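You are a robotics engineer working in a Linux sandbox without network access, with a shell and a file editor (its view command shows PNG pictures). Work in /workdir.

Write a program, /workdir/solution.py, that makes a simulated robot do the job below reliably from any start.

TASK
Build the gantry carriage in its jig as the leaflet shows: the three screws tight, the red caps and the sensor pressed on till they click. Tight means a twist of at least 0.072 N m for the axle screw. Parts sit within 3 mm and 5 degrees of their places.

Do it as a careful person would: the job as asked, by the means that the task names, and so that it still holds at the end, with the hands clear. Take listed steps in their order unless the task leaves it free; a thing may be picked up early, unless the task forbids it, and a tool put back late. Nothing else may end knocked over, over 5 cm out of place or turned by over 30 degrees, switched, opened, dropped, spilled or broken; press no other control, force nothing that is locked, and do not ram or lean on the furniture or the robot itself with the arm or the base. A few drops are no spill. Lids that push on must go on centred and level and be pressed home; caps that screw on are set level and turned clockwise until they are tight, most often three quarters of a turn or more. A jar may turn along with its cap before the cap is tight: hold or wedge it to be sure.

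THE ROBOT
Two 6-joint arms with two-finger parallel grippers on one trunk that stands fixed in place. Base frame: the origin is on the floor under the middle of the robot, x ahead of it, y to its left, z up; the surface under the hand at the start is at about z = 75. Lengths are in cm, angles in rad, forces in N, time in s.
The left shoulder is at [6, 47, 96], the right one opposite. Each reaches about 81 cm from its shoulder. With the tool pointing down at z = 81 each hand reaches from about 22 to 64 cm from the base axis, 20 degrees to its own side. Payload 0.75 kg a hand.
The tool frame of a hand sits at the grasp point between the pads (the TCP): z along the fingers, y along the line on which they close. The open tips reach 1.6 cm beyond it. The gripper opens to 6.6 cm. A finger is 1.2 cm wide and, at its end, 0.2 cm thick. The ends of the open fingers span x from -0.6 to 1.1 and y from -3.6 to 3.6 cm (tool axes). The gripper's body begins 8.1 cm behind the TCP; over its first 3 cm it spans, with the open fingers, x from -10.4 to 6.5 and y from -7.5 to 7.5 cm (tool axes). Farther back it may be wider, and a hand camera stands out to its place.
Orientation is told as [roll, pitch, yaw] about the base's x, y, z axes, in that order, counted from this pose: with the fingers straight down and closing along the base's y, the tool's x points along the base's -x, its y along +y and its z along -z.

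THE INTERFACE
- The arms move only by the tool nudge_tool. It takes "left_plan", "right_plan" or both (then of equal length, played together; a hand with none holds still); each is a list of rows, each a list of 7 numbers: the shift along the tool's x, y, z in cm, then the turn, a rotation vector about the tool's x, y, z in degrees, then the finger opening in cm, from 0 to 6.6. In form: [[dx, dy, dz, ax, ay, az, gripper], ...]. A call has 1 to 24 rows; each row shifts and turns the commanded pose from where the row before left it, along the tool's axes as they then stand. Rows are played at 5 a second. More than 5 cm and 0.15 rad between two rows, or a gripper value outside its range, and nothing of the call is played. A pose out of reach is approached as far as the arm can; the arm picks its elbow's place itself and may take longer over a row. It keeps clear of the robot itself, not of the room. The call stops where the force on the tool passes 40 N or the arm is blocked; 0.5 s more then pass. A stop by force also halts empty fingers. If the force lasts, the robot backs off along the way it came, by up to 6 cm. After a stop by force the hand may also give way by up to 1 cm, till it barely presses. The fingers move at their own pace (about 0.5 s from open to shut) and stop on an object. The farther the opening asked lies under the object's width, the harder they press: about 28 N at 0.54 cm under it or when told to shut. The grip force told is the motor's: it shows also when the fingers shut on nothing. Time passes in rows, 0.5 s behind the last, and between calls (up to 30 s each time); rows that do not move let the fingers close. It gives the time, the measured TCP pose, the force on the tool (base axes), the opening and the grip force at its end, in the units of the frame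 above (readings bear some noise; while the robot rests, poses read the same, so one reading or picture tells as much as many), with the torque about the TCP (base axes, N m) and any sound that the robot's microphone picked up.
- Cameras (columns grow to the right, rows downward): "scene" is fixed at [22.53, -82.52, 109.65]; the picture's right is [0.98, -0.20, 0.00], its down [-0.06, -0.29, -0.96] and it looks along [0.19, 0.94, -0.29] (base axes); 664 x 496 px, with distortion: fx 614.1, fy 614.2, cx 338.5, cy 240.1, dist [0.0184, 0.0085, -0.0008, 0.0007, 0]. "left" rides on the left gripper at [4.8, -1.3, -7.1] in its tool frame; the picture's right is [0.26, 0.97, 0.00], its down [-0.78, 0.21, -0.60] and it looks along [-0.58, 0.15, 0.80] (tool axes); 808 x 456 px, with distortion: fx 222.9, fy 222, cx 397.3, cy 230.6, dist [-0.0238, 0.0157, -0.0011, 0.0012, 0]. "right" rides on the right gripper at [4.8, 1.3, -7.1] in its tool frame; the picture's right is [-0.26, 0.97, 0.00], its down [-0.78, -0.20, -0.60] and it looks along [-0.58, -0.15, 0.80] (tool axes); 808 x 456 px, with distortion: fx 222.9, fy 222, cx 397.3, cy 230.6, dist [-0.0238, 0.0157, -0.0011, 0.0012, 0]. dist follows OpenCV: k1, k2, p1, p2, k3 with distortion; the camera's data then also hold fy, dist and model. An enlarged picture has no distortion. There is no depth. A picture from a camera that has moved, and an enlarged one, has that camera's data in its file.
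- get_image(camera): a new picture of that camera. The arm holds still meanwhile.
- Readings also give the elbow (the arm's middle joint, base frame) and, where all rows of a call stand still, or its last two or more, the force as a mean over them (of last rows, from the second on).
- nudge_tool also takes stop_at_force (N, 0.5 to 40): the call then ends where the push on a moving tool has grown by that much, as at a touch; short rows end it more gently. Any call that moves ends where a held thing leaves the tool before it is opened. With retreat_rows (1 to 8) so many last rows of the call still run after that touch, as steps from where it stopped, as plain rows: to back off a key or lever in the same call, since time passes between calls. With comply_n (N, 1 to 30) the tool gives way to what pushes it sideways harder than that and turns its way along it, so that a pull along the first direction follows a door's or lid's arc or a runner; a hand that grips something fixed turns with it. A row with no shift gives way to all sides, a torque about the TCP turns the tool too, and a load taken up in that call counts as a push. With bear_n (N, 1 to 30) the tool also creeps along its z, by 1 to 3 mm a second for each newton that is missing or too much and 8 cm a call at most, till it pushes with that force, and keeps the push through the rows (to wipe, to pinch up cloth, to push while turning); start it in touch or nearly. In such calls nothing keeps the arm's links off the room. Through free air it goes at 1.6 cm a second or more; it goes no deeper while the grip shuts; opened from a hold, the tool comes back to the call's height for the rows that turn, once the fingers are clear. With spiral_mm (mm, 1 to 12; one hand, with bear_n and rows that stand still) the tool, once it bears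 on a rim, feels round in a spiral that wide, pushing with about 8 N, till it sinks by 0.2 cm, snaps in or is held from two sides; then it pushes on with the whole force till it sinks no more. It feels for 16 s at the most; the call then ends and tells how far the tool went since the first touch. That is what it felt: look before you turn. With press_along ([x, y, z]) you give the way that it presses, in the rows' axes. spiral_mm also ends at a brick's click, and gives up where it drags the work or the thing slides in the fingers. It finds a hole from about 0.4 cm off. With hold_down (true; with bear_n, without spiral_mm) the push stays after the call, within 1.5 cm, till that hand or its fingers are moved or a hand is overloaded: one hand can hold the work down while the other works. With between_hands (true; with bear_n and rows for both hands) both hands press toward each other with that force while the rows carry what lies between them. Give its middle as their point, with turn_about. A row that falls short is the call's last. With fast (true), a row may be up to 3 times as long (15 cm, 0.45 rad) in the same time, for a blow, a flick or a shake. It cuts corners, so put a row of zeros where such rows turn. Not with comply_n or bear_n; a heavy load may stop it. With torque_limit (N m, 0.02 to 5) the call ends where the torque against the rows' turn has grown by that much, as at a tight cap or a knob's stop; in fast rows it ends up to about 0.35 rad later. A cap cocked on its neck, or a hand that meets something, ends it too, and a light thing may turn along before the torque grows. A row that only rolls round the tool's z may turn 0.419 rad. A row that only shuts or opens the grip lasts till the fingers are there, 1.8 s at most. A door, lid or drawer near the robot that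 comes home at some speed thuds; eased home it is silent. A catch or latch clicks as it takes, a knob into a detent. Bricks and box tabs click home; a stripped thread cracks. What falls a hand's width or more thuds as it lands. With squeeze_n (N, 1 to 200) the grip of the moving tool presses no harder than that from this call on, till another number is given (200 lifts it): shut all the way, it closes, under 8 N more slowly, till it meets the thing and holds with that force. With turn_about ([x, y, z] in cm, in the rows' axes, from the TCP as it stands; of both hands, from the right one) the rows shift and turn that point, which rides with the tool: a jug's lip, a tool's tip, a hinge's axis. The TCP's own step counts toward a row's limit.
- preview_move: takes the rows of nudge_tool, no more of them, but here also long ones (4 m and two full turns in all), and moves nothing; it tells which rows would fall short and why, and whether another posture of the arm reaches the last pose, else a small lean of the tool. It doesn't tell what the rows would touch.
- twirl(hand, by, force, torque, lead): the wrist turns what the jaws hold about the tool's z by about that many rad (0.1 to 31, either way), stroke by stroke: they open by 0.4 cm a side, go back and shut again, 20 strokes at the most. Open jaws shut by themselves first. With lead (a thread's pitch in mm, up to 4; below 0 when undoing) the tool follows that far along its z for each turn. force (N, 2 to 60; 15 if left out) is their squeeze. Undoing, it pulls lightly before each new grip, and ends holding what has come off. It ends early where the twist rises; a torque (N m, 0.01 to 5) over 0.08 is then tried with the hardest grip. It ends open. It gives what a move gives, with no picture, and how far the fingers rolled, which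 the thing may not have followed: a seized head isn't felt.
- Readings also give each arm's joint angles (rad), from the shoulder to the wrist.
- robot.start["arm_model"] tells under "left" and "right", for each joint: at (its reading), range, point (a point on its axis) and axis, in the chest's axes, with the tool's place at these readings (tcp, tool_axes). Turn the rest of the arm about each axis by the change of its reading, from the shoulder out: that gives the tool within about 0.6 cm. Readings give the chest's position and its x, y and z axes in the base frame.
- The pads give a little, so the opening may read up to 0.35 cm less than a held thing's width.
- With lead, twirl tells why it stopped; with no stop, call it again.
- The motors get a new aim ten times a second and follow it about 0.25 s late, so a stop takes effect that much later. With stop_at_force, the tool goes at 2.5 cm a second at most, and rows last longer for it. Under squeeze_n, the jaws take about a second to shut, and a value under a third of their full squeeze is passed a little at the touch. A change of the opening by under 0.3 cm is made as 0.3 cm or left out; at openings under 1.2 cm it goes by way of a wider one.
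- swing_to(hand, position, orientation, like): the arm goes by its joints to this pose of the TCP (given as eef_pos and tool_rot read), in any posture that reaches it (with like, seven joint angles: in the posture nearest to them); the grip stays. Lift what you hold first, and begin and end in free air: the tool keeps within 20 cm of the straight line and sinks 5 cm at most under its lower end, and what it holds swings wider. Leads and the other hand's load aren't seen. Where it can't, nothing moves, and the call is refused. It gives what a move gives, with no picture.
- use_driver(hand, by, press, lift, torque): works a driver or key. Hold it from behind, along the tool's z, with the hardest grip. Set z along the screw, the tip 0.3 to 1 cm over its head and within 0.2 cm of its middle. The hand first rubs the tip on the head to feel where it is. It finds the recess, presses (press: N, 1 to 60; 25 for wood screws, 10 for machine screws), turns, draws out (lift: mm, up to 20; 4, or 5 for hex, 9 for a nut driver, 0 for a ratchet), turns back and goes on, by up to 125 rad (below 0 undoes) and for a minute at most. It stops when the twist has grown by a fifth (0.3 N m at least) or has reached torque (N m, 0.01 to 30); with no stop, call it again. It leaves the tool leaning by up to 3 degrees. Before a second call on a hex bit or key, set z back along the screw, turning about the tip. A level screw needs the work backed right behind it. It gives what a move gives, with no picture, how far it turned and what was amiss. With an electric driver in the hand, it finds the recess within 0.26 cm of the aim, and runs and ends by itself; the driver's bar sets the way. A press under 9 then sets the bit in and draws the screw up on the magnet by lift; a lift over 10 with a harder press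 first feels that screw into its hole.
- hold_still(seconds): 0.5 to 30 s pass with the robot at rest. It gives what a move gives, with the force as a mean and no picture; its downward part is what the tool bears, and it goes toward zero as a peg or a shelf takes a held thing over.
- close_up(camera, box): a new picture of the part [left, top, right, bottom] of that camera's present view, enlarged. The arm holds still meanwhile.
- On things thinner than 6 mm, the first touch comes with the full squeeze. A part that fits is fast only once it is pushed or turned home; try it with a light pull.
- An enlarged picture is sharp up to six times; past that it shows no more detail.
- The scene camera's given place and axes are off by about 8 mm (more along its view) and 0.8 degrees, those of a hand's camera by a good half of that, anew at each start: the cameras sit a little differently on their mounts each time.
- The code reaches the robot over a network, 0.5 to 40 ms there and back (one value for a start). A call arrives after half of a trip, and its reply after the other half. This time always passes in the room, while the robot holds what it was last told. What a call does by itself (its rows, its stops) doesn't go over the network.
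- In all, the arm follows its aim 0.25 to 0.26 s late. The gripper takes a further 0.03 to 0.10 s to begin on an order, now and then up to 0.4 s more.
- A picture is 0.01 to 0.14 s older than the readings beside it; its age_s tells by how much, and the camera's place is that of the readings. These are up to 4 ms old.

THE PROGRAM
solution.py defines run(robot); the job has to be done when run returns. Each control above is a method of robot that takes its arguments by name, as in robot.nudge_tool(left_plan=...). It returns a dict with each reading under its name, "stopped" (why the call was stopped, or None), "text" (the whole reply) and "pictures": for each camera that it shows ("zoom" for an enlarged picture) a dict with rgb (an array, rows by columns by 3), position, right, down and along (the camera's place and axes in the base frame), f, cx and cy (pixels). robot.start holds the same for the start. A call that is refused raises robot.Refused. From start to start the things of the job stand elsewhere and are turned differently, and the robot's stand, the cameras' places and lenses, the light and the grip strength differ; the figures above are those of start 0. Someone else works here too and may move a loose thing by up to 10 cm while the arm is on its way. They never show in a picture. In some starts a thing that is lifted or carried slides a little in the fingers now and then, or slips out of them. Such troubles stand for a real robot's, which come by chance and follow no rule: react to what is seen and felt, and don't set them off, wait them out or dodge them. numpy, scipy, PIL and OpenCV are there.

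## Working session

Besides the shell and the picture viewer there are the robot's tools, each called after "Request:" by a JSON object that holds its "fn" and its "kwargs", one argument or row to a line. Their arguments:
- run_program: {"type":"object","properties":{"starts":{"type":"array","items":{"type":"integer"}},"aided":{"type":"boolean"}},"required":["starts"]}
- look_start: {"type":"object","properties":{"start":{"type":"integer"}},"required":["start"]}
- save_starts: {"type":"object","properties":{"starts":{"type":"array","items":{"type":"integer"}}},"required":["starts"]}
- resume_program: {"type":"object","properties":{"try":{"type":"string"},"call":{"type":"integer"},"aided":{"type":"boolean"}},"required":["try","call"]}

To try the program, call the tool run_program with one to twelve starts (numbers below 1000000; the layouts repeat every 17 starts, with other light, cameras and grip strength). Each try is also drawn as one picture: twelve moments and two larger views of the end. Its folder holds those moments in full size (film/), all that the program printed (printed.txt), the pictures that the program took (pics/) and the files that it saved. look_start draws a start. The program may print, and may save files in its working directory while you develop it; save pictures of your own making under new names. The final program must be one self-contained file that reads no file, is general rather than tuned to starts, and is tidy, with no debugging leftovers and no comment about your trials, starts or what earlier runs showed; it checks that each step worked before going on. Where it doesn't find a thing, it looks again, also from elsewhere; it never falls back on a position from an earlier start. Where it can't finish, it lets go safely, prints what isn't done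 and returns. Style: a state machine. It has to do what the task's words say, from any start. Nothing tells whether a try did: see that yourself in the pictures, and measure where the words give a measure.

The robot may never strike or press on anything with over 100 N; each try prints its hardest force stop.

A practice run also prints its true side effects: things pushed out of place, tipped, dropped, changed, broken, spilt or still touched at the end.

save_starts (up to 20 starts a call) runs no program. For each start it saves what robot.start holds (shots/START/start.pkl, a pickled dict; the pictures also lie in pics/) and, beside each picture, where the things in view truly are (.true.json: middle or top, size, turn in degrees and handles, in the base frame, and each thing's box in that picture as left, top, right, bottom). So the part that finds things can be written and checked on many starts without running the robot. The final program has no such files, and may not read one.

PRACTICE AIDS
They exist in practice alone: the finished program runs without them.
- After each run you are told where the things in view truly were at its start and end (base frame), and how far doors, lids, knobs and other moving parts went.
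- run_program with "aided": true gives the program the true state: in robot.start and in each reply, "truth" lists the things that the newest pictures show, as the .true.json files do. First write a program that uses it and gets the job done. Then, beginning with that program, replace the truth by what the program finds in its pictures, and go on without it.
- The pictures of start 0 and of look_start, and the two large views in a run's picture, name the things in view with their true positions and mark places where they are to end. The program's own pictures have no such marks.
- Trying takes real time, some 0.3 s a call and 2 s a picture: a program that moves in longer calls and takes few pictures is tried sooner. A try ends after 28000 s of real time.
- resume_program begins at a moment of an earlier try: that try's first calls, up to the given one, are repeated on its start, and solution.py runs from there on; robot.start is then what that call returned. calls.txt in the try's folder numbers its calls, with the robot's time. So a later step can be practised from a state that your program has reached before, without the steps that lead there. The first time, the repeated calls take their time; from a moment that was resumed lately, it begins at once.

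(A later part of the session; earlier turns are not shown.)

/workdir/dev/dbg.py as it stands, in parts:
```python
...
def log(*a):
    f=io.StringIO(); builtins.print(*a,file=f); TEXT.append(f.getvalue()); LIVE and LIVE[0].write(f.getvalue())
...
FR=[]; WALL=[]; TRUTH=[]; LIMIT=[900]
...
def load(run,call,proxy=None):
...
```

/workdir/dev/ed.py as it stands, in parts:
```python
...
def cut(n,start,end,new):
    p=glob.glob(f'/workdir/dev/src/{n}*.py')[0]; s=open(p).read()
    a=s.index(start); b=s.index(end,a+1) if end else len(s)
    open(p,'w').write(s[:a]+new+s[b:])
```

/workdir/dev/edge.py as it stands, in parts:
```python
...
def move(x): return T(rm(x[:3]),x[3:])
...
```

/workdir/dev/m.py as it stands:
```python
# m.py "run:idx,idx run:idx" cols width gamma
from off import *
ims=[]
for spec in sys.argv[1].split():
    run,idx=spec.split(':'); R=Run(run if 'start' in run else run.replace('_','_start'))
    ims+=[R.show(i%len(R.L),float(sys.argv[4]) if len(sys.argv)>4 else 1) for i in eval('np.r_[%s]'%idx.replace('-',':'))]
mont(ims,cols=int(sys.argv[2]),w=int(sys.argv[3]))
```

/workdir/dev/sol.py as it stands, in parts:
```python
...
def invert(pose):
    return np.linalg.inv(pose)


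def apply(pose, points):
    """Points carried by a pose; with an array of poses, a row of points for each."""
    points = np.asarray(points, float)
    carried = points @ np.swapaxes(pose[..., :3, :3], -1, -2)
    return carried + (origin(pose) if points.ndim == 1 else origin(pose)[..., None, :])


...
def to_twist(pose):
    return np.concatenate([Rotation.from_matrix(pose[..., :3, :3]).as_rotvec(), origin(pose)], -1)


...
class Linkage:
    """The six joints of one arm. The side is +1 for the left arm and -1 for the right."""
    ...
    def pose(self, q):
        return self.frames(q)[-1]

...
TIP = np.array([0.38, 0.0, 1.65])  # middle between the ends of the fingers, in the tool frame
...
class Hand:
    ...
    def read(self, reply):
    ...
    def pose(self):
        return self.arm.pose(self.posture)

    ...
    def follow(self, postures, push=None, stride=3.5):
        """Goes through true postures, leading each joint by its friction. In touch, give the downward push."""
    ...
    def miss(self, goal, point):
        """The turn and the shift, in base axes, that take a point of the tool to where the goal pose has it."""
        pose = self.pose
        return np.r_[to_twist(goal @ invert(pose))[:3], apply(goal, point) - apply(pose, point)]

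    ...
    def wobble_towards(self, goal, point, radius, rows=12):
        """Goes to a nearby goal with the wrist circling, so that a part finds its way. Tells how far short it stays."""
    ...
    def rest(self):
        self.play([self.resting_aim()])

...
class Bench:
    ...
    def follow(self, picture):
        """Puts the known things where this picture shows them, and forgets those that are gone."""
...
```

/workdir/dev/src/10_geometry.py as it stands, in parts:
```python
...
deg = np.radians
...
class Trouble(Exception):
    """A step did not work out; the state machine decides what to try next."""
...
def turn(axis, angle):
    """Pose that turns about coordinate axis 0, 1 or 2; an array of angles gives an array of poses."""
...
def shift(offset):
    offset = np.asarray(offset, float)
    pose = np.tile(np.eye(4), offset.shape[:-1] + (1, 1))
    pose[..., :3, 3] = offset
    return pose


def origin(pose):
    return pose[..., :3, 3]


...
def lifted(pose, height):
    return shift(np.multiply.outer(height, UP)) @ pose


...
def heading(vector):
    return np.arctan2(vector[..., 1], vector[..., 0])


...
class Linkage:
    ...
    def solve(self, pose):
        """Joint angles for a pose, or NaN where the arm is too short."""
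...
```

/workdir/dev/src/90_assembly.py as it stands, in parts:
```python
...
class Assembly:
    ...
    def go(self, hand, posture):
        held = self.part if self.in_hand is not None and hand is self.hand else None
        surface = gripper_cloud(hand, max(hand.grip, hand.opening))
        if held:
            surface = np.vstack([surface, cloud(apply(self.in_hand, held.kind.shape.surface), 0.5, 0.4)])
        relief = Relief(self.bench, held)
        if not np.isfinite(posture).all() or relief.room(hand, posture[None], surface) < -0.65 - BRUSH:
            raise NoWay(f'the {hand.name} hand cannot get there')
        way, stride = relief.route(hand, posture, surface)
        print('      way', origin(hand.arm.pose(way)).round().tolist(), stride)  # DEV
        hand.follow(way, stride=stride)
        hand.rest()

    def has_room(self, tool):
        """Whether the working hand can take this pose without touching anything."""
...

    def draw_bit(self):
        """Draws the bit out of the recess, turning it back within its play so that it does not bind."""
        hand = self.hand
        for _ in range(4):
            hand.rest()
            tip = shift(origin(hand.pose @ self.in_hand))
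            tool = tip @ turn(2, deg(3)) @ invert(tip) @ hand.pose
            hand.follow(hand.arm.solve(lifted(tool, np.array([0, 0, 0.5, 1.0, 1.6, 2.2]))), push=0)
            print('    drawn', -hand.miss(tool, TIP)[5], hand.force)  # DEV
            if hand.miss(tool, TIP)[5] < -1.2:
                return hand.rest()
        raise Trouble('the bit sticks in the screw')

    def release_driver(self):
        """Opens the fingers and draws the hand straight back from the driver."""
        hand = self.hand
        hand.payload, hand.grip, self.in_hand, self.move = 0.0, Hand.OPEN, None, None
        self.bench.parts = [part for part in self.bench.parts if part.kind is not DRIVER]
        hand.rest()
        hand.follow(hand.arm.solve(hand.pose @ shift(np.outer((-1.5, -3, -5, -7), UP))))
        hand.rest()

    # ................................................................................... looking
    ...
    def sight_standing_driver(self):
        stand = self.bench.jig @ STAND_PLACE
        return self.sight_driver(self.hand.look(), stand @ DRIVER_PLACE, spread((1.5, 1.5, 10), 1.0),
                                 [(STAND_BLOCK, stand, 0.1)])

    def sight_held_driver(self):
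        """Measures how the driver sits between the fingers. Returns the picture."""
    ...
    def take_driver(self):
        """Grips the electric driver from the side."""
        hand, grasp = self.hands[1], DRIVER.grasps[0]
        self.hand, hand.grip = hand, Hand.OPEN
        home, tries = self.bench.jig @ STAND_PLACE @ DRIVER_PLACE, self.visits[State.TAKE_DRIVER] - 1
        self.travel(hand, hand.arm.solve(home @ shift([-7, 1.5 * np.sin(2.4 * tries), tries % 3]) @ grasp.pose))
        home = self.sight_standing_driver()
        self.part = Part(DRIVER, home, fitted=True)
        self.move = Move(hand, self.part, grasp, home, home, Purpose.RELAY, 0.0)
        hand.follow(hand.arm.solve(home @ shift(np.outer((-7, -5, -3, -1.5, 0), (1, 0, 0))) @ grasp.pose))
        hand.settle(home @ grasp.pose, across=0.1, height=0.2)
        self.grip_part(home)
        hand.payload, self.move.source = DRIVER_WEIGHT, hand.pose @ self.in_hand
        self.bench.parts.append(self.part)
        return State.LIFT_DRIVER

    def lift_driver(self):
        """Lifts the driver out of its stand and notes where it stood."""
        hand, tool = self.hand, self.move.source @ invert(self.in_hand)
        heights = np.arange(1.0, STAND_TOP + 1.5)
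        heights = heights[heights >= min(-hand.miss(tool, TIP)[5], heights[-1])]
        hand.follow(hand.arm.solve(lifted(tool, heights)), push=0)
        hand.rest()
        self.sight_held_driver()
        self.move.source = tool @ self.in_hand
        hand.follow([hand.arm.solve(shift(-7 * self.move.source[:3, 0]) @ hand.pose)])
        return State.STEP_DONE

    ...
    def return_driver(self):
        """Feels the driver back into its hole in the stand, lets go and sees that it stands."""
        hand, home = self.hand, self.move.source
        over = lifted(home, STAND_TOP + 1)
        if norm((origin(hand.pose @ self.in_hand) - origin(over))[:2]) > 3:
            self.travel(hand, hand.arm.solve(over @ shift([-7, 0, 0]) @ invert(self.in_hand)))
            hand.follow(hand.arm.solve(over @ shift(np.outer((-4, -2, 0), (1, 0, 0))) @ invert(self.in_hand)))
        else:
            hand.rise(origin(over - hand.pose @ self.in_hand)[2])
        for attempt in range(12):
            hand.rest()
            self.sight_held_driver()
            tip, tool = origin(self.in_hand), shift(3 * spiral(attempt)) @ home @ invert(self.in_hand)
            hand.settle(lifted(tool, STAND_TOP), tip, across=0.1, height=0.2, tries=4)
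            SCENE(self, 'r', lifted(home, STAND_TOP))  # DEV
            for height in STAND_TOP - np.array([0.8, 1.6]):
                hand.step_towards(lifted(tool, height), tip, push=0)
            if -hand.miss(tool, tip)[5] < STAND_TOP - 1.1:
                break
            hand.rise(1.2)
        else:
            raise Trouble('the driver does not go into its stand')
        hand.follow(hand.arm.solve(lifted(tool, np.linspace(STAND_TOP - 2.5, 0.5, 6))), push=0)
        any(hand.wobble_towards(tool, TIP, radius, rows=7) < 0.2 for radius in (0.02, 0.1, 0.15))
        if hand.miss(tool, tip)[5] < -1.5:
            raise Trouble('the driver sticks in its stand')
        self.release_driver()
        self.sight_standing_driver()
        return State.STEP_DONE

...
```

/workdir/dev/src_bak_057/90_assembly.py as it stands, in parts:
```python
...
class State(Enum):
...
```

```bash
cd /workdir; grep -B4 -A12 "taking the electric driver:" runs/061_start174/log.txt | cut -c1-170 | head -40; grep -B4 -A12 "taking the electric driver:" runs/063_start180/log.txt | cut -c1-170 | head -40
cd dev; cat > t90.py <<'E'
from dbg import *
from builtins import print
import glob,re
# the lifts of the driver: sideways miss and force at their end
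for f in sorted(glob.glob('/workdir/runs/06[2-8]_start*')):
    try: FR=pickle.load(open(f+'/fr.pkl','rb'))
    except Exception: continue
    L=open(f+'/log.txt').read()
    for m in re.finditer(r'LIFT_DRIVER call (\d+) t ([\d.]+)',L):
        t=float(m[2]); r=[x for x in FR if x['time']>t][0]; arm=Linkage(-1)
        a,b,w=(apply(arm.pose(r[k]),TIP) for k in('before','after','want'))
        print(f[-12:],m[1],'rise',b-a,'miss',w-b,'F',r['force'])
E
python3 t90.py
```

```text
    head 0.90 [-0.01 -0.   -0.1 ]
STEP_DONE call 646 t 749.4 w 962 
NEXT_STEP call 646 t 749.4 w 962 
TAKE_DRIVER call 646 t 749.4 w 962 
taking the electric driver: the right hand cannot get there
RECOVER call 646 t 749.4 w 962 
RECOVER_DRIVER call 646 t 749.4 w 962 
NEXT_STEP call 646 t 749.4 w 962 
TAKE_DRIVER call 646 t 749.4 w 962 
taking the electric driver: the right hand cannot get there
RECOVER call 646 t 749.4 w 962 
RECOVER_DRIVER call 646 t 749.4 w 962 
NEXT_STEP call 646 t 749.4 w 962 
TAKE_DRIVER call 646 t 749.4 w 962 
taking the electric driver: the right hand cannot get there
RECOVER call 646 t 749.4 w 962 
RECOVER_DRIVER call 646 t 749.4 w 962 
NEXT_STEP call 646 t 749.4 w 962 
TAKE_DRIVER call 646 t 749.4 w 962 
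taking the electric driver: the right hand cannot get there
RECOVER call 646 t 749.4 w 963 
RECOVER_DRIVER call 646 t 749.4 w 963 
NEXT_STEP call 646 t 749.4 w 963 
TAKE_DRIVER call 646 t 749.4 w 963 
taking the electric driver: the right hand cannot get there
RECOVER call 646 t 749.4 w 963 
RECOVER_DRIVER call 646 t 749.4 w 963 
NEXT_STEP call 646 t 749.4 w 963 
TAKE_DRIVER call 646 t 749.4 w 963 
taking the electric driver: the right hand cannot get there
RECOVER call 646 t 749.4 w 963 
RECOVER_DRIVER call 646 t 749.4 w 963 
NEXT_STEP call 646 t 749.4 w 963 
TAKE_DRIVER call 646 t 749.4 w 963 
      way [[29.0, 45.0, 106.0], [29.0, 45.0, 103.0], [29.0, 45.0, 103.0]] 3.5
      way [[40.0, 6.0, 88.0], [29.0, -45.0, 103.0], [29.0, -45.0, 103.0]] 3.5
TAKE_DRIVER call 707 t 802.8 w 1109 
      way [[43.0, -30.0, 92.0], [43.0, -30.0, 92.0], [43.0, -30.0, 92.0]] 3.5
      pic #189
    driver 0.66 [-1.54 -3.21 -0.13] [0.63 0.25 1.79]
taking the electric driver: the electric driver cannot be made out
RECOVER call 710 t 805.0 w 1111 
RECOVER_DRIVER call 710 t 805.0 w 1111 
NEXT_STEP call 710 t 805.0 w 1111 
TAKE_DRIVER call 710 t 805.0 w 1111 
      way [[43.0, -30.0, 92.0], [43.0, -29.0, 93.0], [43.0, -29.0, 93.0]] 3.5
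      pic #190
    driver 0.67 [-3.74 -2.85 -0.01] [0.92 1.23 1.8 ]
taking the electric driver: the electric driver cannot be made out
RECOVER call 713 t 807.2 w 1113 
RECOVER_DRIVER call 713 t 807.2 w 1113 
NEXT_STEP call 713 t 807.2 w 1113 
TAKE_DRIVER call 713 t 807.2 w 1114 
      way [[43.0, -29.0, 93.0], [43.0, -31.0, 94.0], [43.0, -31.0, 94.0]] 3.5
      pic #191
    driver 0.72 [-0.86 -3.99  0.28] [ 0.42 -0.2   2.37]
      step [0.32 0.37 0.45] [-0.16 -0.01  0.22] None [-2.5 -1.8 -0.7]
    gripped 4.42 [ 0.34 -1.63  0.12]
taking the electric driver: the electric driver was not gripped
RECOVER call 719 t 813.5 w 1119 
RECOVER_DRIVER call 719 t 813.5 w 1119 
NEXT_STEP call 722 t 817.1 w 1121 
TAKE_DRIVER call 722 t 817.1 w 1121 
      way [[43.0, -31.0, 92.0], [43.0, -29.0, 92.0], [43.0, -29.0, 92.0]] 3.5
      pic #192
    driver 0.70 [-2.28 -1.99  0.13] [1.51 0.69 2.65]
    gripped 4.4 [-0.94 -3.15  1.56]
taking the electric driver: the electric driver was not gripped
RECOVER call 727 t 822.5 w 1126 
RECOVER_DRIVER call 727 t 822.5 w 1126 
NEXT_STEP call 730 t 826.1 w 1128 
TAKE_DRIVER call 730 t 826.1 w 1128 
      way [[43.0, -31.0, 92.0], [43.0, -30.0, 93.0], [43.0, -30.0, 93.0]] 3.5
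      pic #193
    driver 0.72 [-0.3  -3.13 -0.35] [ 1.03 -0.76  2.52]
      step [ 0.35 -0.95 -0.24] [ 0.02 -0.33 -0.45] None [-1.3  1.6 -1. ]
063_start180 621 rise [-0.04 -0.1   8.06] miss [ 0.07  0.15 -0.05] F [ -0.9  -1.1 -10.1]
063_start180 736 rise [0.12 0.18 8.02] miss [-0.09 -0.14 -0.01] F [ -1.8   0.  -10. ]
063_start180 742 rise [-0.13 -0.14 -2.3 ] miss [-0.1   0.08 -0.1 ] F [ 0.6 -1.1  0.9]
063_start180 748 rise [ 0.07 -0.28 -2.34] miss [-0.17  0.33 -0.14] F [-5.4 -5.   0.7]
063_start180 754 rise [-0.41  0.51 -2.4 ] miss [0.   0.03 0.02] F [ 0.4 -2.3  0.4]
063_start180 760 rise [-0.19  0.08 -2.19] miss [-0.   -0.02 -0.02] F [ 1.4 -0.4  0.6]
063_start180 766 rise [-0.13 -0.2  -2.27] miss [-0.07  0.12 -0.19] F [ 1.4 -1.1  0.7]
063_start180 772 rise [-0.11 -0.14 -2.36] miss [-0.13  0.16 -0.18] F [ 1.5 -0.1  0.2]
063_start180 778 rise [-0.3   0.4  -2.38] miss [-0.13 -0.07 -0.1 ] F [ 1.2  0.1 -0.2]
063_start180 784 rise [ 0.01  0.   -2.26] miss [-0.01 -0.02 -0.18] F [1.2 1.2 0.5]
063_start183 594 rise [0.14 0.12 7.97] miss [-0.17  0.05 -0.1 ] F [-0.1 -0.6 -9.2]
063_start185 679 rise [0.13 0.23 8.08] miss [-0.08 -0.29  0.07] F [-0.5 -0.1 -8.7]
063_start186 654 rise [ 0.09 -0.03  7.96] miss [-0.1   0.07 -0.15] F [-0.4 -0.6 -8.2]
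063_start189 710 rise [-0.09  0.06  8.13] miss [ 0.12 -0.09 -0.08] F [-0.1  0.1 -8.6]
063_start193 626 rise [-0.13  0.25  7.8 ] miss [ 0.1  -0.1  -0.03] F [-0.4  0.1 -9.5]
063_start203 734 rise [ 0.03 -0.    7.77] miss [-0.05  0.05  0.04] F [ 0.3 -0.2 -8.2]
064_start184 628 rise [-0.06 -0.2   7.99] miss [0.08 0.1  0.12] F [-0.7 -0.1 -9.2]
064_start187 589 rise [ 0.04 -0.07  8.25] miss [ 0.01 -0.02 -0.02] F [ 0.5 -0.7 -8. ]
064_start188 596 rise [-0.03 -0.1   8.41] miss [ 0.05  0.09 -0.28] F [-0.8 -1.  -8.8]
064_start190 920 rise [-0.04 -0.07  7.93] miss [ 0.03 -0.02  0.11] F [ 0.2 -0.3 -8.7]
064_start192 525 rise [0.03 0.02 8.34] miss [-0.05  0.05 -0.32] F [-0.6 -0.7 -8.3]
064_start194 551 rise [0.1  0.08 7.97] miss [-0.1  -0.01  0.02] F [ 0.3  0.1 -8.7]
064_start195 599 rise [0.   0.38 7.89] miss [-0.02 -0.12 -0.06] F [-0.7  0.2 -9.9]
064_start197 618 rise [0.09 0.01 8.17] miss [-0.06  0.03 -0.15] F [-0.6 -0.1 -9.7]
064_start201 588 rise [ 0.02 -0.04  8.22] miss [ 0.   -0.06 -0.12] F [-0.6 -0.5 -8.7]
064_start208 677 rise [ 0.04 -0.18  8.12] miss [-0.01 -0.03  0.05] F [-0.6 -0.3 -8.4]
064_start213 683 rise [-0.11  0.04  8.02] miss [ 0.18 -0.21  0.19] F [-0.5 -0.4 -9. ]
064_start237 600 rise [ 0.09 -0.05  7.74] miss [-0.11  0.11  0.06] F [-0.3  0.3 -9. ]
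065_start190 169 rise [-0.07 -0.13  7.87] miss [0.07 0.03 0.18] F [-1.3 -0.7 -9.4]
067_start237 153 rise [-0.08  0.07  7.82] miss [ 0.06 -0.   -0.02] F [-0.2  0.3 -9.1]
068_start239 595 rise [-0.04 -0.01  7.95] miss [ 0.05 -0.02  0.15] F [-1.6 -0.9 -9. ]
068_start240 638 rise [-0.04 -0.01  7.95] miss [ 0.06 -0.03  0.08] F [-0.3 -0.5 -9.3]
068_start241 177 rise [-0.01 -0.09  8.04] miss [ 0.   -0.02  0.  ] F [ 0.1  0.  -8.6]
068_start241 615 rise [-0.15 -0.01  0.93] miss [0.1  0.1  1.28] F [  7.6   8.7 -13.9]
068_start241 651 rise [-0.02 -0.04  8.24] miss [ 0.05 -0.04 -0.18] F [-1.5 -1.2 -9.8]
068_start242 656 rise [ 0.08 -0.19  8.25] miss [-0.04  0.01 -0.08] F [ 0.1  0.7 -8.8]
068_start244 708 rise [-0.18  0.06  7.64] miss [0.14 0.09 0.13] F [-1.   0.4 -9. ]
068_start247 664 rise [ 0.06 -0.1   8.15] miss [-0.01 -0.08  0.05] F [-0.7 -0.8 -9.6]
068_start249 648 rise [0.09 0.23 7.77] miss [-0.07 -0.26  0.29] F [ 0.4  0.  -8.1]
068_start250 699 rise [-0.01 -0.2   8.03] miss [0.04 0.04 0.13] F [  0.3  -0.6 -10.4]
068_start251 590 rise [-0.01  0.15  7.83] miss [-0.01  0.02  0.04] F [-0.2  0.  -9.9]
068_start253 575 rise [-0.08 -0.03  8.14] miss [ 0.13 -0.04 -0.01] F [-1.6  0.6 -8.8]
068_start254 155 rise [0.   0.05 7.98] miss [-0.    0.01 -0.17] F [ 0.  -0.6 -8.6]
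068_start254 688 rise [ 0.04 -0.02  7.98] miss [-0.04  0.08 -0.18] F [ 1.4 -0.3 -8.9]
068_start258 184 rise [-0.13 -0.12  8.45] miss [ 0.13  0.02 -0.4 ] F [ 1.1  0.7 -8.7]
068_start258 686 rise [-0.02 -0.15  7.99] miss [0.02 0.05 0.06] F [-0.4 -1.  -9.8]
```

```bash
cd /workdir/dev; cat > t91.py <<'E'
from dbg import *
from builtins import print
FR=pickle.load(open('/workdir/runs/068_start241/fr.pkl','rb')); arm=Linkage(-1)
R=[x for x in FR if 754<x['time']<813]
p0=arm.pose([x for x in R if x['time']<759][-1]['after'])
for r in R:
    f=lambda k:(lambda p:np.r_[apply(p,TIP)-apply(p0,TIP),np.degrees(to_twist(p@invert(p0))[:3])])(arm.pose(r[k]))
    print(r['time'],'before',f('before'),'after',f('after'),'aim',f('aim'),r['force'])
E
python3 t91.py; sed -n 800,830p ../runs/068_start241/log.txt | cut -c1-150
```

```text
756.6 before [-6.7   0.16  0.04 -0.    1.37  0.54] after [ 0.1  -0.1  -0.33 -0.33  0.88  0.01] aim [ 0.43  0.1   0.66  0.18 -0.7   0.29] [-5.5 -5.   2.8]
757.3 before [ 0.1  -0.1  -0.33 -0.33  0.88  0.01] after [ 0.12 -0.03 -0.11  0.03  0.33  0.24] aim [-0.    0.34  1.44  1.28 -1.54  0.5 ] [ 3.3  3.9 -2.5]
758.0 before [ 0.12 -0.03 -0.11  0.03  0.33  0.24] after [ 0.  0.  0.  0. -0. -0.] aim [-0.07  0.31  1.42  0.67 -1.47  0.17] [ 1.8  1.4 -1.1]
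765.0 before [-0.01  0.19  0.84 -2.8   4.57  0.01] after [-0.16  0.17  1.77 -3.01  5.82  3.3 ] aim [ 0.03  0.13  5.62 -1.85  2.21  2.99] [  7.6   8.7 -13.9]
767.6 before [-0.21  0.2   1.92 -3.09  5.69  3.24] after [-0.36  0.26  1.92 -3.61  7.75  6.31] aim [ 0.1   0.43  7.51 -1.43  2.39  6.2 ] [  5.1   4.1 -18.7]
770.3 before [-0.35  0.25  1.93 -3.46  7.78  6.31] after [-0.4   0.23  1.9  -3.92  9.92  9.49] aim [-0.03  0.5   7.52 -1.98  4.4   9.26] [ 10.5   7.1 -20.3]
773.0 before [-0.4   0.23  1.91 -3.86  9.93  9.43] after [-0.51  0.2   1.87 -4.45 12.11 12.32] aim [-0.06  0.5   7.51 -2.56  6.45 12.37] [  7.1   6.  -19.9]
775.7 before [-0.5   0.19  1.88 -4.3  12.14 12.26] after [-0.6   0.14  1.88 -4.84 14.21 15.31] aim [-0.14  0.49  7.48 -3.19  8.58 15.18] [  9.9   6.7 -20.7]
778.4 before [-0.55  0.1   1.88 -4.63 14.25 15.2 ] after [-0.61  0.02  1.87 -5.25 16.44 17.89] aim [-0.18  0.42  7.48 -3.69 10.61 18.1 ] [ 10.1   6.  -20.8]
781.3 before [-0.58 -0.02  1.86 -5.03 16.42 17.89] after [-0.65 -0.15  1.86 -5.7  18.61 20.74] aim [-0.19  0.31  7.47 -4.27 12.7  20.78] [ 11.1   7.2 -19.7]
784.0 before [-0.63 -0.19  1.86 -5.5  18.7  20.69] after [-0.68 -0.29  1.82 -6.18 20.72 23.52] aim [-0.23  0.17  7.48 -4.93 14.9  23.56] [ 12.    6.6 -21.5]
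786.7 before [-0.65 -0.3   1.82 -6.1  20.74 23.8 ] after [-0.75 -0.44  1.8  -6.95 22.8  26.27] aim [-0.26  0.08  7.45 -5.7  16.83 26.69] [ 13.2   7.1 -21.5]
789.6 before [-0.69 -0.46  1.8  -6.75 22.78 26.22] after [-0.76 -0.59  1.79 -7.48 24.75 28.56] aim [-0.31 -0.03  7.44 -6.49 18.78 29.16] [ 13.4   7.8 -20.9]
792.2 before [-0.74 -0.61  1.79 -7.28 24.67 28.51] after [-0.8  -0.65  1.77 -8.18 26.49 30.21] aim [-0.39 -0.11  7.43 -7.12 20.64 31.6 ] [ 15.2   8.8 -21.5]
799.2 before [-2.58 -1.2  -0.61 44.08 42.13  6.65] after [-7.81 -3.92  2.78 43.85 42.13  6.39] aim [-8.01 -3.73  4.29 44.12 41.19  7.25] [ 6.4  3.8 -3.1]
802.8 before [-7.85 -3.93  2.78 43.66 42.09  6.44] after [-6.84  1.26  1.25  0.66  0.04  0.47] aim [-6.77  1.74  2.34  1.34 -1.43  0.73] [-3.8 -5.5  3.2]
805.9 before [-6.83  1.22  1.37  0.67 -0.2   0.4 ] after [ 0.1   0.03 -0.09  1.39  1.01 24.61] aim [ 0.56  0.11  1.05  1.54 -0.49 24.3 ] [-5.9 -3.   2.7]
806.6 before [ 0.1   0.03 -0.09  1.39  1.01 24.61] after [ 0.2  -0.06 -0.09  1.45  0.99 24.32] aim [ 0.33  0.04  1.73  1.94 -1.22 24.14] [ 1.7  1.5 -2.1]
810.2 before [ 0.2  -0.07 -0.08  1.39  0.98 24.21] after [ 0.18 -0.11  8.16  1.4   0.77 24.15] aim [ 0.36 -0.07 11.92  2.66 -3.39 23.85] [-1.5 -1.2 -9.8]
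812.4 before [ 0.16 -0.14  8.29  1.5   0.48 24.08] after [-6.15 -3.    8.39  1.89  0.36 23.91] aim [-6.49 -2.95 10.85  3.29 -2.48 24.22] [ 7.   3.9 -6.8]
      step [-1.69 -0.92 -1.16] [-0.06  0.4  -0.8 ] 14 [-1.3 -4.5 17. ]
      !! 722  ['heard: click']
      step [-1.79 -1.46 -1.42] [-0.22  0.47 -0.85] 14 [ 1.7  0.2 11.8]
    ends at -0.92 True
    drawn 2.3632445163602824 [ 0.   1.7 -7.5]
STEP_DONE call 725 t 873.6 w 1157 
NEXT_STEP call 725 t 873.6 w 1157 
RETURN_DRIVER call 725 t 873.6 w 1157 
      way [[40.0, 6.0, 99.0], [44.0, -13.0, 100.0], [49.0, -18.0, 100.0]] 3.5
      pic #183
    driver 0.83 [-0.47 -0.41  0.13] [-0.29  0.14  0.22]
      step [ 0.87 -1.14  0.15] [-0.11 -0.33 -0.18] None [-2.1 -1.2  0. ]
      step [0.31 0.86 0.59] [ 0.02 -0.35  0.38] None [ 1.7  0.5 -4.7]
      step [ 0.24 -0.08  0.35] [ 0.36 -0.22 -0.11] 0 [-2.8 -0.9  0.8]
      step [-0.86 -0.05 -2.13] [ 0.12 -0.12  0.03] 0 [-1.2 -1.5  0.5]
      wobble [-0.25 -0.53 -0.17] [ 0.21  0.09 -0.39] [-7.8 -5.6  2.3]
      pic #184
    driver 0.88 [-3.86 -3.06 -2.86] [ 0.98  1.68 22.88]
STEP_DONE call 740 t 889.4 w 1175 
NEXT_STEP call 740 t 889.4 w 1175 
PLAN call 740 t 889.4 w 1175 belt idler on the left pin
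    move left belt idler FIT  6.0 [60.53  2.95 75.01] [42.37  9.74 80.31] tilts [40, 40]
APPROACH call 740 t 889.4 w 1175 
      way [[45.0, -24.0, 94.0], [29.0, -45.0, 103.0], [29.0, -45.0, 103.0]] 3.5
      way [[29.0, 45.0, 103.0], [60.0, 4.0, 80.0], [60.0, 4.0, 80.0]] 3.5
      pic #185
      pic #186
    located 0.77 [-0.53 -0.33  0.12]
      step [ 0.11  0.45 -0.87] [ 0.35  0.49 -0.44] None [-0.8  1.5  2.8]
PICK call 748 t 904.8 w 1186 
      step [ 1.04 -0.9   2.47] [-0.48 -0.25 -0.14] None [-12.5   8.5   3.8]
```

```bash
cd /workdir/dev; cat > p31.py <<'E'
from ed import *
cut('90','    def draw_bit(self):','    def release_driver(self):','''    def draw_bit(self):
        """Draws the bit straight out of the recess, turning it back within its play so that it does not bind."""
        hand, driver = self.hand, self.hand.pose @ self.in_hand
        for angle in heading(driver[:3, 0]) + deg(np.arange(3, 13, 3)):
            hand.rest()
            tool = shift(origin(driver)) @ turn(2, angle) @ invert(self.in_hand)
            hand.follow(hand.arm.solve(lifted(tool, np.array([0, 0, 0.5, 1.0, 1.6, 2.2]))), push=0)
            print('    drawn', -hand.miss(tool, TIP)[5], hand.force)  # DEV
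            if hand.miss(tool, TIP)[5] < -1.2:
                return hand.rest()
        raise Trouble('the bit sticks in the screw')

    def lower_driver(self, tool):
        """Lowers the driver, whose tip is in the hole of its stand, until the tool is at this pose. Lets go of it."""
        hand = self.hand
        hand.follow(hand.arm.solve(lifted(tool, np.linspace(-hand.miss(tool, TIP)[5], 0.5, 7)[1:])), push=0)
        any(hand.wobble_towards(tool, TIP, radius, rows=7) < 0.2 for radius in (0.02, 0.1, 0.15))
        if hand.miss(tool, TIP)[5] < -1.5:
            raise Trouble('the driver sticks in its stand')
        self.release_driver()

''')
cut('90','    def lift_driver(self):','        hand.rest()\n        self.sight_held_driver()\n        self.move.source = tool','''    def lift_driver(self):
        """Lifts the driver out of its stand and notes where it stood. One that binds is set back and gripped anew."""
        hand, tool = self.hand, self.move.source @ invert(self.in_hand)
        for goal in lifted(tool, np.linspace(0, STAND_TOP + 1, 5)):
            if hand.miss(goal, TIP)[5] > 0.7:
                hand.follow(hand.arm.solve(lifted(goal, np.array([-hand.miss(goal, TIP)[5] / 2, 0]))), push=0)
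                print('      lifted', 10 * hand.miss(goal, TIP)[3:], np.degrees(hand.miss(goal, TIP)[:3]), hand.force)  # DEV
                if hand.miss(goal, TIP)[5] > 0.9:
                    self.lower_driver(tool)
                    return State.TAKE_DRIVER
''')
cut('90','        hand.follow(hand.arm.solve(lifted(tool, np.linspace(STAND_TOP - 2.5, 0.5, 6))), push=0)','        self.sight_standing_driver()\n        return State.STEP_DONE','''        self.lower_driver(tool)
''')
E
cat ed.py; python3 p31.py; grep -n -A20 "def lift_driver" src/90_assembly.py;  grep -n -A30 "def return_driver" src/90_assembly.py; grep -n -A3 "^def heading\|^def lifted" src/10_geometry.py
```

```text
# tiny patch helper: ed('20', old, new)
import glob
def ed(n,old,new,count=1):
    p=glob.glob(f'/workdir/dev/src/{n}*.py')[0]; s=open(p).read()
    assert old in s,('NOT FOUND',n,old[:70])
    open(p,'w').write(s.replace(old,new,count) if count else s.replace(old,new))
def cut(n,start,end,new):
    p=glob.glob(f'/workdir/dev/src/{n}*.py')[0]; s=open(p).read()
    a=s.index(start); b=s.index(end,a+1) if end else len(s)
    open(p,'w').write(s[:a]+new+s[b:])
527:    def lift_driver(self):
528-        """Lifts the driver out of its stand and notes where it stood. One that binds is set back and gripped anew."""
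529-        hand, tool = self.hand, self.move.source @ invert(self.in_hand)
530-        for goal in lifted(tool, np.linspace(0, STAND_TOP + 1, 5)):
531-            if hand.miss(goal, TIP)[5] > 0.7:
532-                hand.follow(hand.arm.solve(lifted(goal, np.array([-hand.miss(goal, TIP)[5] / 2, 0]))), push=0)
533-                print('      lifted', 10 * hand.miss(goal, TIP)[3:], np.degrees(hand.miss(goal, TIP)[:3]), hand.force)  # DEV
534-                if hand.miss(goal, TIP)[5] > 0.9:
535-                    self.lower_driver(tool)
536-                    return State.TAKE_DRIVER
537-        hand.rest()
538-        self.sight_held_driver()
539-        self.move.source = tool @ self.in_hand
540-        hand.follow([hand.arm.solve(shift(-7 * self.move.source[:3, 0]) @ hand.pose)])
541-        return State.STEP_DONE
542-
543-    def aim_driver(self):
544-        """Brings the tip of the driver over the head of the screw."""
545-        hand, head = self.hand, self.step.place @ shift(SCREW_LENGTH * UP)
546-        attitude, _ = driver_over(hand, Relief(self.bench, self.part), origin(self.support[1] @ head) - UP)
547-        self.travel(hand, hand.arm.solve(lifted(attitude, HOVER) @ invert(self.in_hand)))
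607:    def return_driver(self):
608-        """Feels the driver back into its hole in the stand, lets go and sees that it stands."""
609-        hand, home = self.hand, self.move.source
610-        over = lifted(home, STAND_TOP + 1)
611-        if norm((origin(hand.pose @ self.in_hand) - origin(over))[:2]) > 3:
612-            self.travel(hand, hand.arm.solve(over @ shift([-7, 0, 0]) @ invert(self.in_hand)))
613-            hand.follow(hand.arm.solve(over @ shift(np.outer((-4, -2, 0), (1, 0, 0))) @ invert(self.in_hand)))
614-        else:
615-            hand.rise(origin(over - hand.pose @ self.in_hand)[2])
616-        for attempt in range(12):
617-            hand.rest()
618-            self.sight_held_driver()
619-            tip, tool = origin(self.in_hand), shift(3 * spiral(attempt)) @ home @ invert(self.in_hand)
620-            hand.settle(lifted(tool, STAND_TOP), tip, across=0.1, height=0.2, tries=4)
621-            SCENE(self, 'r', lifted(home, STAND_TOP))  # DEV
622-            for height in STAND_TOP - np.array([0.8, 1.6]):
623-                hand.step_towards(lifted(tool, height), tip, push=0)
624-            if -hand.miss(tool, tip)[5] < STAND_TOP - 1.1:
625-                break
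626-            hand.rise(1.2)
627-        else:
628-            raise Trouble('the driver does not go into its stand')
629-        self.lower_driver(tool)
630-        self.sight_standing_driver()
631-        return State.STEP_DONE
632-
633-    def step_done(self):
634-        self.steps.pop(0)
635-        self.visits.clear()
636-        return State.NEXT_STEP
637-
67:def lifted(pose, height):
68-    return shift(np.multiply.outer(height, UP)) @ pose
69-
70-
--
93:def heading(vector):
94-    return np.arctan2(vector[..., 1], vector[..., 0])
95-
96-
```

```bash
cd /workdir; dev/rs 068_start241 615 "A.state is State.AIM_DRIVER" "LIMIT[0]=2000"
```

```text
(no output)
```

Request:
{"fn": "resume_program", "kwargs": {
  "try": "068_start241",
  "call": 615
}}

```text
start 241: the program ran to its end; ended at 780 s after 19 calls; force stops 0; side effects: gc tools power is still touched; picture: runs/069_start241/film.png
truly, at the start (base frame, cm): round spacer middle [41.9, -12.4, 75.5], turned -148.0 degrees; round spacer middle [50.8, 17.1, 75.5], turned 27.0 degrees; hexagon spacer middle [63.4, 15.4, 75.5], turned -120.0 degrees; round spacer middle [55.9, -5.3, 75.5], turned -27.0 degrees; round spacer middle [36.8, 34.9, 75.5], turned -85.0 degrees; hexagon spacer middle [61.6, 26.4, 75.5], turned 136.0 degrees; guide wheel middle [61.3, -7.4, 75.5], turned -99.0 degrees; guide wheel middle [60.2, 34.3, 75.5], turned 3.0 degrees; guide wheel middle [60.3, 10.2, 75.5], turned 166.0 degrees; tool plate middle [40.2, 25.1, 76.6], turned -176.0 degrees; belt idler middle [35.2, -27.6, 75.7], turned 113.0 degrees; belt idler middle [60.7, 2.8, 75.7], turned -113.0 degrees; axle screw middle [31.1, 8.4, 75.3], turned -103.0 degrees; axle screw middle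 [37.1, -13.0, 75.3], turned -38.0 degrees; axle screw middle [42.2, -17.0, 75.3], turned 132.0 degrees; idler cap middle [51.0, -10.2, 75.5], turned 49.0 degrees
truly, at the end (base frame, cm): round spacer middle [48.1, 10.0, 79.0], turned -77.0 degrees; hexagon spacer middle [40.9, 5.8, 79.0], turned 152.0 degrees; round spacer middle [48.1, 10.0, 76.9], turned 147.0 degrees; hexagon spacer middle [40.9, 5.7, 76.9], turned 30.0 degrees; guide wheel middle [40.9, 5.7, 77.9], turned 173.0 degrees; guide wheel middle [48.1, 10.0, 77.9], turned 124.0 degrees; tool plate middle [44.5, 5.8, 81.0], turned -90.0 degrees; belt idler middle [35.2, -27.6, 75.7], turned 113.0 degrees; belt idler middle [60.7, 2.8, 75.7], turned -113.0 degrees; axle screw middle [48.1, 10.0, 80.3], turned 47.0 degrees; axle screw middle [48.1, 1.6, 80.3], turned -105.0 degrees; axle screw middle [40.9, 5.7, 80.3], turned -166.0 degrees; idler cap middle [51.0, -10.2, 75.5], turned 49.0 degrees; idler cap middle [35.8, -21.7, 75.5], turned -166.0 degrees; home sensor middle [33.1, -16.7, 75.8], turned 100.0 degrees; electric cross screwdriver middle [49.3, -14.5, 98.8], turned -90.0 degrees
left 9 AIM_DRIVER calls 634 cpu 2 wall 931 recov 0 | NEXT_STEP call 634 t 780.0 w 931
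```

```bash
cd /workdir; cut -c1-170 runs/069_start241/log.txt
```

```text
LIFT_DRIVER call 615 t 0 w 906 
      lifted [ 1.36  0.2  17.34] [ 0.57 -1.75 -0.13] [ 11.7  11.4 -18.6]
      wobble [ 0.21  0.01 -1.14] [ 0.1  -0.18  0.16] [-6.7 -6.3  2.1]
TAKE_DRIVER call 621 t 767.8 w 915 
      way [[48.0, -15.0, 92.0], [49.0, -14.0, 93.0], [49.0, -14.0, 93.0]] 3.5
      pic #0
    driver 0.99 [-3.29 -3.24 -2.79] [-0.7  -0.27 -0.58]
      step [-0.32  0.35  0.53] [-0.14 -0.02 -0.03] None [ 0.9 -0.4 -0.1]
    gripped 4.16 [-0.23  0.13  0.42]
LIFT_DRIVER call 627 t 774.0 w 922 
      lifted [ 1.2  -0.03  1.76] [ 0.38 -0.16 -0.01] [ 6.4  6.6 -9. ]
      lifted [0.29 0.37 2.49] [ 0.28 -0.16  0.16] [ 5.3  7.  -9.3]
      lifted [-0.15 -1.11  0.19] [ 0.36 -0.05 -0.09] [-0.7 -1.1 -8.8]
      lifted [-0.97 -0.72  0.53] [0.33 0.17 0.18] [-0.2 -1.1 -8.1]
      pic #1
    driver 0.97 [1.68 0.34 0.14] [-0.02 -0.6  -0.16]
STEP_DONE call 634 t 780.0 w 931 
NEXT_STEP call 634 t 780.0 w 931 
```

```bash
cd /workdir; grep -B1 "held 0\.[0-6]" runs/068_start244/log.txt | cut -c1-120; echo; for f in runs/06[48]_start*; do echo -n "$f: "; grep -h "^    held" $f/log.txt | awk '{print $2}' | sort -n | head -6 | tr '\n' ' '; echo; done
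```

```text
      pic #64
    held 0.47 [-0.59  0.93  2.51] [-0.64  0.65 -0.57]
--
      pic #127
    held 0.47 [0.1  0.29 0.54] [-0.3  -2.73 -0.14]
--
      pic #130
    held 0.49 [ 1.54 -0.9  -1.58] [-0.17  1.34 -0.09]
--
      pic #133
    held 0.65 [-0.91 -0.39  1.08] [0.33 2.44 0.16]

runs/064_start184: 0.75 0.76 0.76 0.77 0.78 0.81 
runs/064_start187: 0.73 0.74 0.74 0.76 0.76 0.76 
runs/064_start188: 0.63 0.65 0.71 0.75 0.75 0.75 
runs/064_start190: 0.64 0.66 0.67 0.68 0.69 0.70 
runs/064_start192: 0.67 0.73 0.74 0.74 0.76 0.77 
runs/064_start194: 0.67 0.73 0.77 0.80 0.81 0.82 
runs/064_start195: 0.63 0.69 0.70 0.71 0.78 0.81 
runs/064_start197: 0.51 0.67 0.68 0.68 0.69 0.70 
runs/064_start201: 0.72 0.73 0.74 0.75 0.77 0.80 
runs/064_start208: 0.68 0.71 0.74 0.74 0.81 0.83 
runs/064_start213: 0.63 0.70 0.73 0.73 0.74 0.74 
runs/064_start237: 0.62 0.68 0.69 0.73 0.73 0.75 
runs/068_start239: 0.73 0.74 0.74 0.77 0.77 0.77 
runs/068_start240: 0.68 0.71 0.72 0.76 0.77 0.79 
runs/068_start241: 0.71 0.74 0.77 0.78 0.78 0.79 
runs/068_start242: 0.64 0.65 0.68 0.70 0.70 0.71 
runs/068_start244: 0.47 0.47 0.49 0.65 0.70 0.70 
runs/068_start247: 0.58 0.74 0.76 0.76 0.77 0.77 
runs/068_start249: 0.70 0.70 0.70 0.70 0.71 0.71 
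runs/068_start250: 0.61 0.64 0.66 0.67 0.73 0.75 
runs/068_start251: 0.59 0.67 0.71 0.71 0.76 0.77 
runs/068_start253: 0.68 0.69 0.73 0.75 0.76 0.77 
runs/068_start254: 0.56 0.69 0.69 0.75 0.75 0.79 
runs/068_start258: 0.56 0.61 0.62 0.64 0.65 0.66 
```

```bash
cd /workdir/dev; python3 m.py "068_244:63,64,127,130,133,134" 3 600; sed -n 130,175p ../runs/068_start244/log.txt | cut -c1-150
```

```text
PLAN call 174 t 193.2 w 199 lower round spacer on the rear left post
    move left round spacer FIT  2.7 [29.67 -0.75 75.05] [48.08  0.25 76.45] tilts [25, 25]
APPROACH call 174 t 193.2 w 200 
      way [[30.0, -25.0, 79.0], [29.0, -45.0, 103.0], [29.0, -45.0, 103.0]] 3.5
      way [[29.0, 45.0, 103.0], [30.0, -0.0, 80.0], [30.0, -0.0, 80.0]] 3.5
      pic #62
      pic #63
    located 0.70 [-0.56  1.44 -3.08]
      step [-0.92 -0.65 -0.61] [-0.08 -0.04  0.05] None [-1.4  1.5  1.3]
PICK call 181 t 206.8 w 210 
      step [-0.59 -0.67  0.84] [-0.05 -0.14 -0.23] None [-2.3  2.1  2.3]
      step [-0.49 -0.53 -0.87] [-0.05 -0.16 -0.1 ] 0 [-2.1  3.8  5.4]
    gripped 1.48 [-0.45 -0.31 -0.87]
      pic #64
    held 0.47 [-0.59  0.93  2.51] [-0.64  0.65 -0.57]
lower round spacer on the rear left post: the round spacer does not sit between the fingers
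RECOVER call 187 t 211.3 w 214 
SET_DOWN call 188 t 212.8 w 216 
      way [[31.0, -0.0, 81.0], [31.0, -0.0, 79.0], [31.0, -0.0, 79.0]] 3.5
      step [ 1.64 -2.01  2.4 ] [-0.38 -0.08 -0.37] 0 [-5.4  7.8  2.7]
      step [ 0.63 -1.52  3.39] [-0.01  0.21 -0.29] 5 [-1.4  3.2  6.8]
      step [ 0.47 -1.17 -2.49] [ 0.02 -0.21  0.12] 5 [-6.2  9.1 11.2]
NEXT_STEP call 196 t 220.2 w 222 
PLAN call 196 t 220.2 w 222 lower round spacer on the rear left post
    move right round spacer FIT  2.8 [ 37.91 -21.25  75.05] [48.08  0.25 76.45] tilts [30, 30]
APPROACH call 196 t 220.2 w 222 
      way [[31.0, -0.0, 80.0], [29.0, 45.0, 103.0], [29.0, 45.0, 103.0]] 3.5
      way [[29.0, -45.0, 103.0], [34.0, -26.0, 85.0], [39.0, -21.0, 80.0]] 3.5
      pic #65
      pic #66
      pic #67
    located 0.78 [-2.84 -1.24 -3.7 ]
      step [ 0.73  0.09 -0.1 ] [ 0.04 -0.11 -0.12] None [2.5 0.4 1.8]
PICK call 204 t 232.2 w 233 
      step [1.6  0.26 0.5 ] [ 0.27 -0.21 -0.01] None [-6.5 -5.3  2.5]
      step [-0.11 -0.23 -0.48] [-0.13  0.26 -0.29] 0 [-4.  -2.7  4.8]
    gripped 1.48 [-0.12 -0.4  -0.5 ]
      pic #68
    held 0.73 [ 0.13 -0.49  0.36] [0.14 2.19 0.14]
FIT call 210 t 236.7 w 238 
      way [[39.0, -21.0, 80.0], [43.0, -6.0, 85.0], [48.0, -1.0, 83.0]] 3.5
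      pic #69
    held 0.73 [ 0.07  0.03 -0.15] [ 0.31 -3.23  0.27]
    unmoved 0.76
      pic #70
    support 0.96 [-1.3   0.01  0.17] [0.35 0.2  0.16]
```

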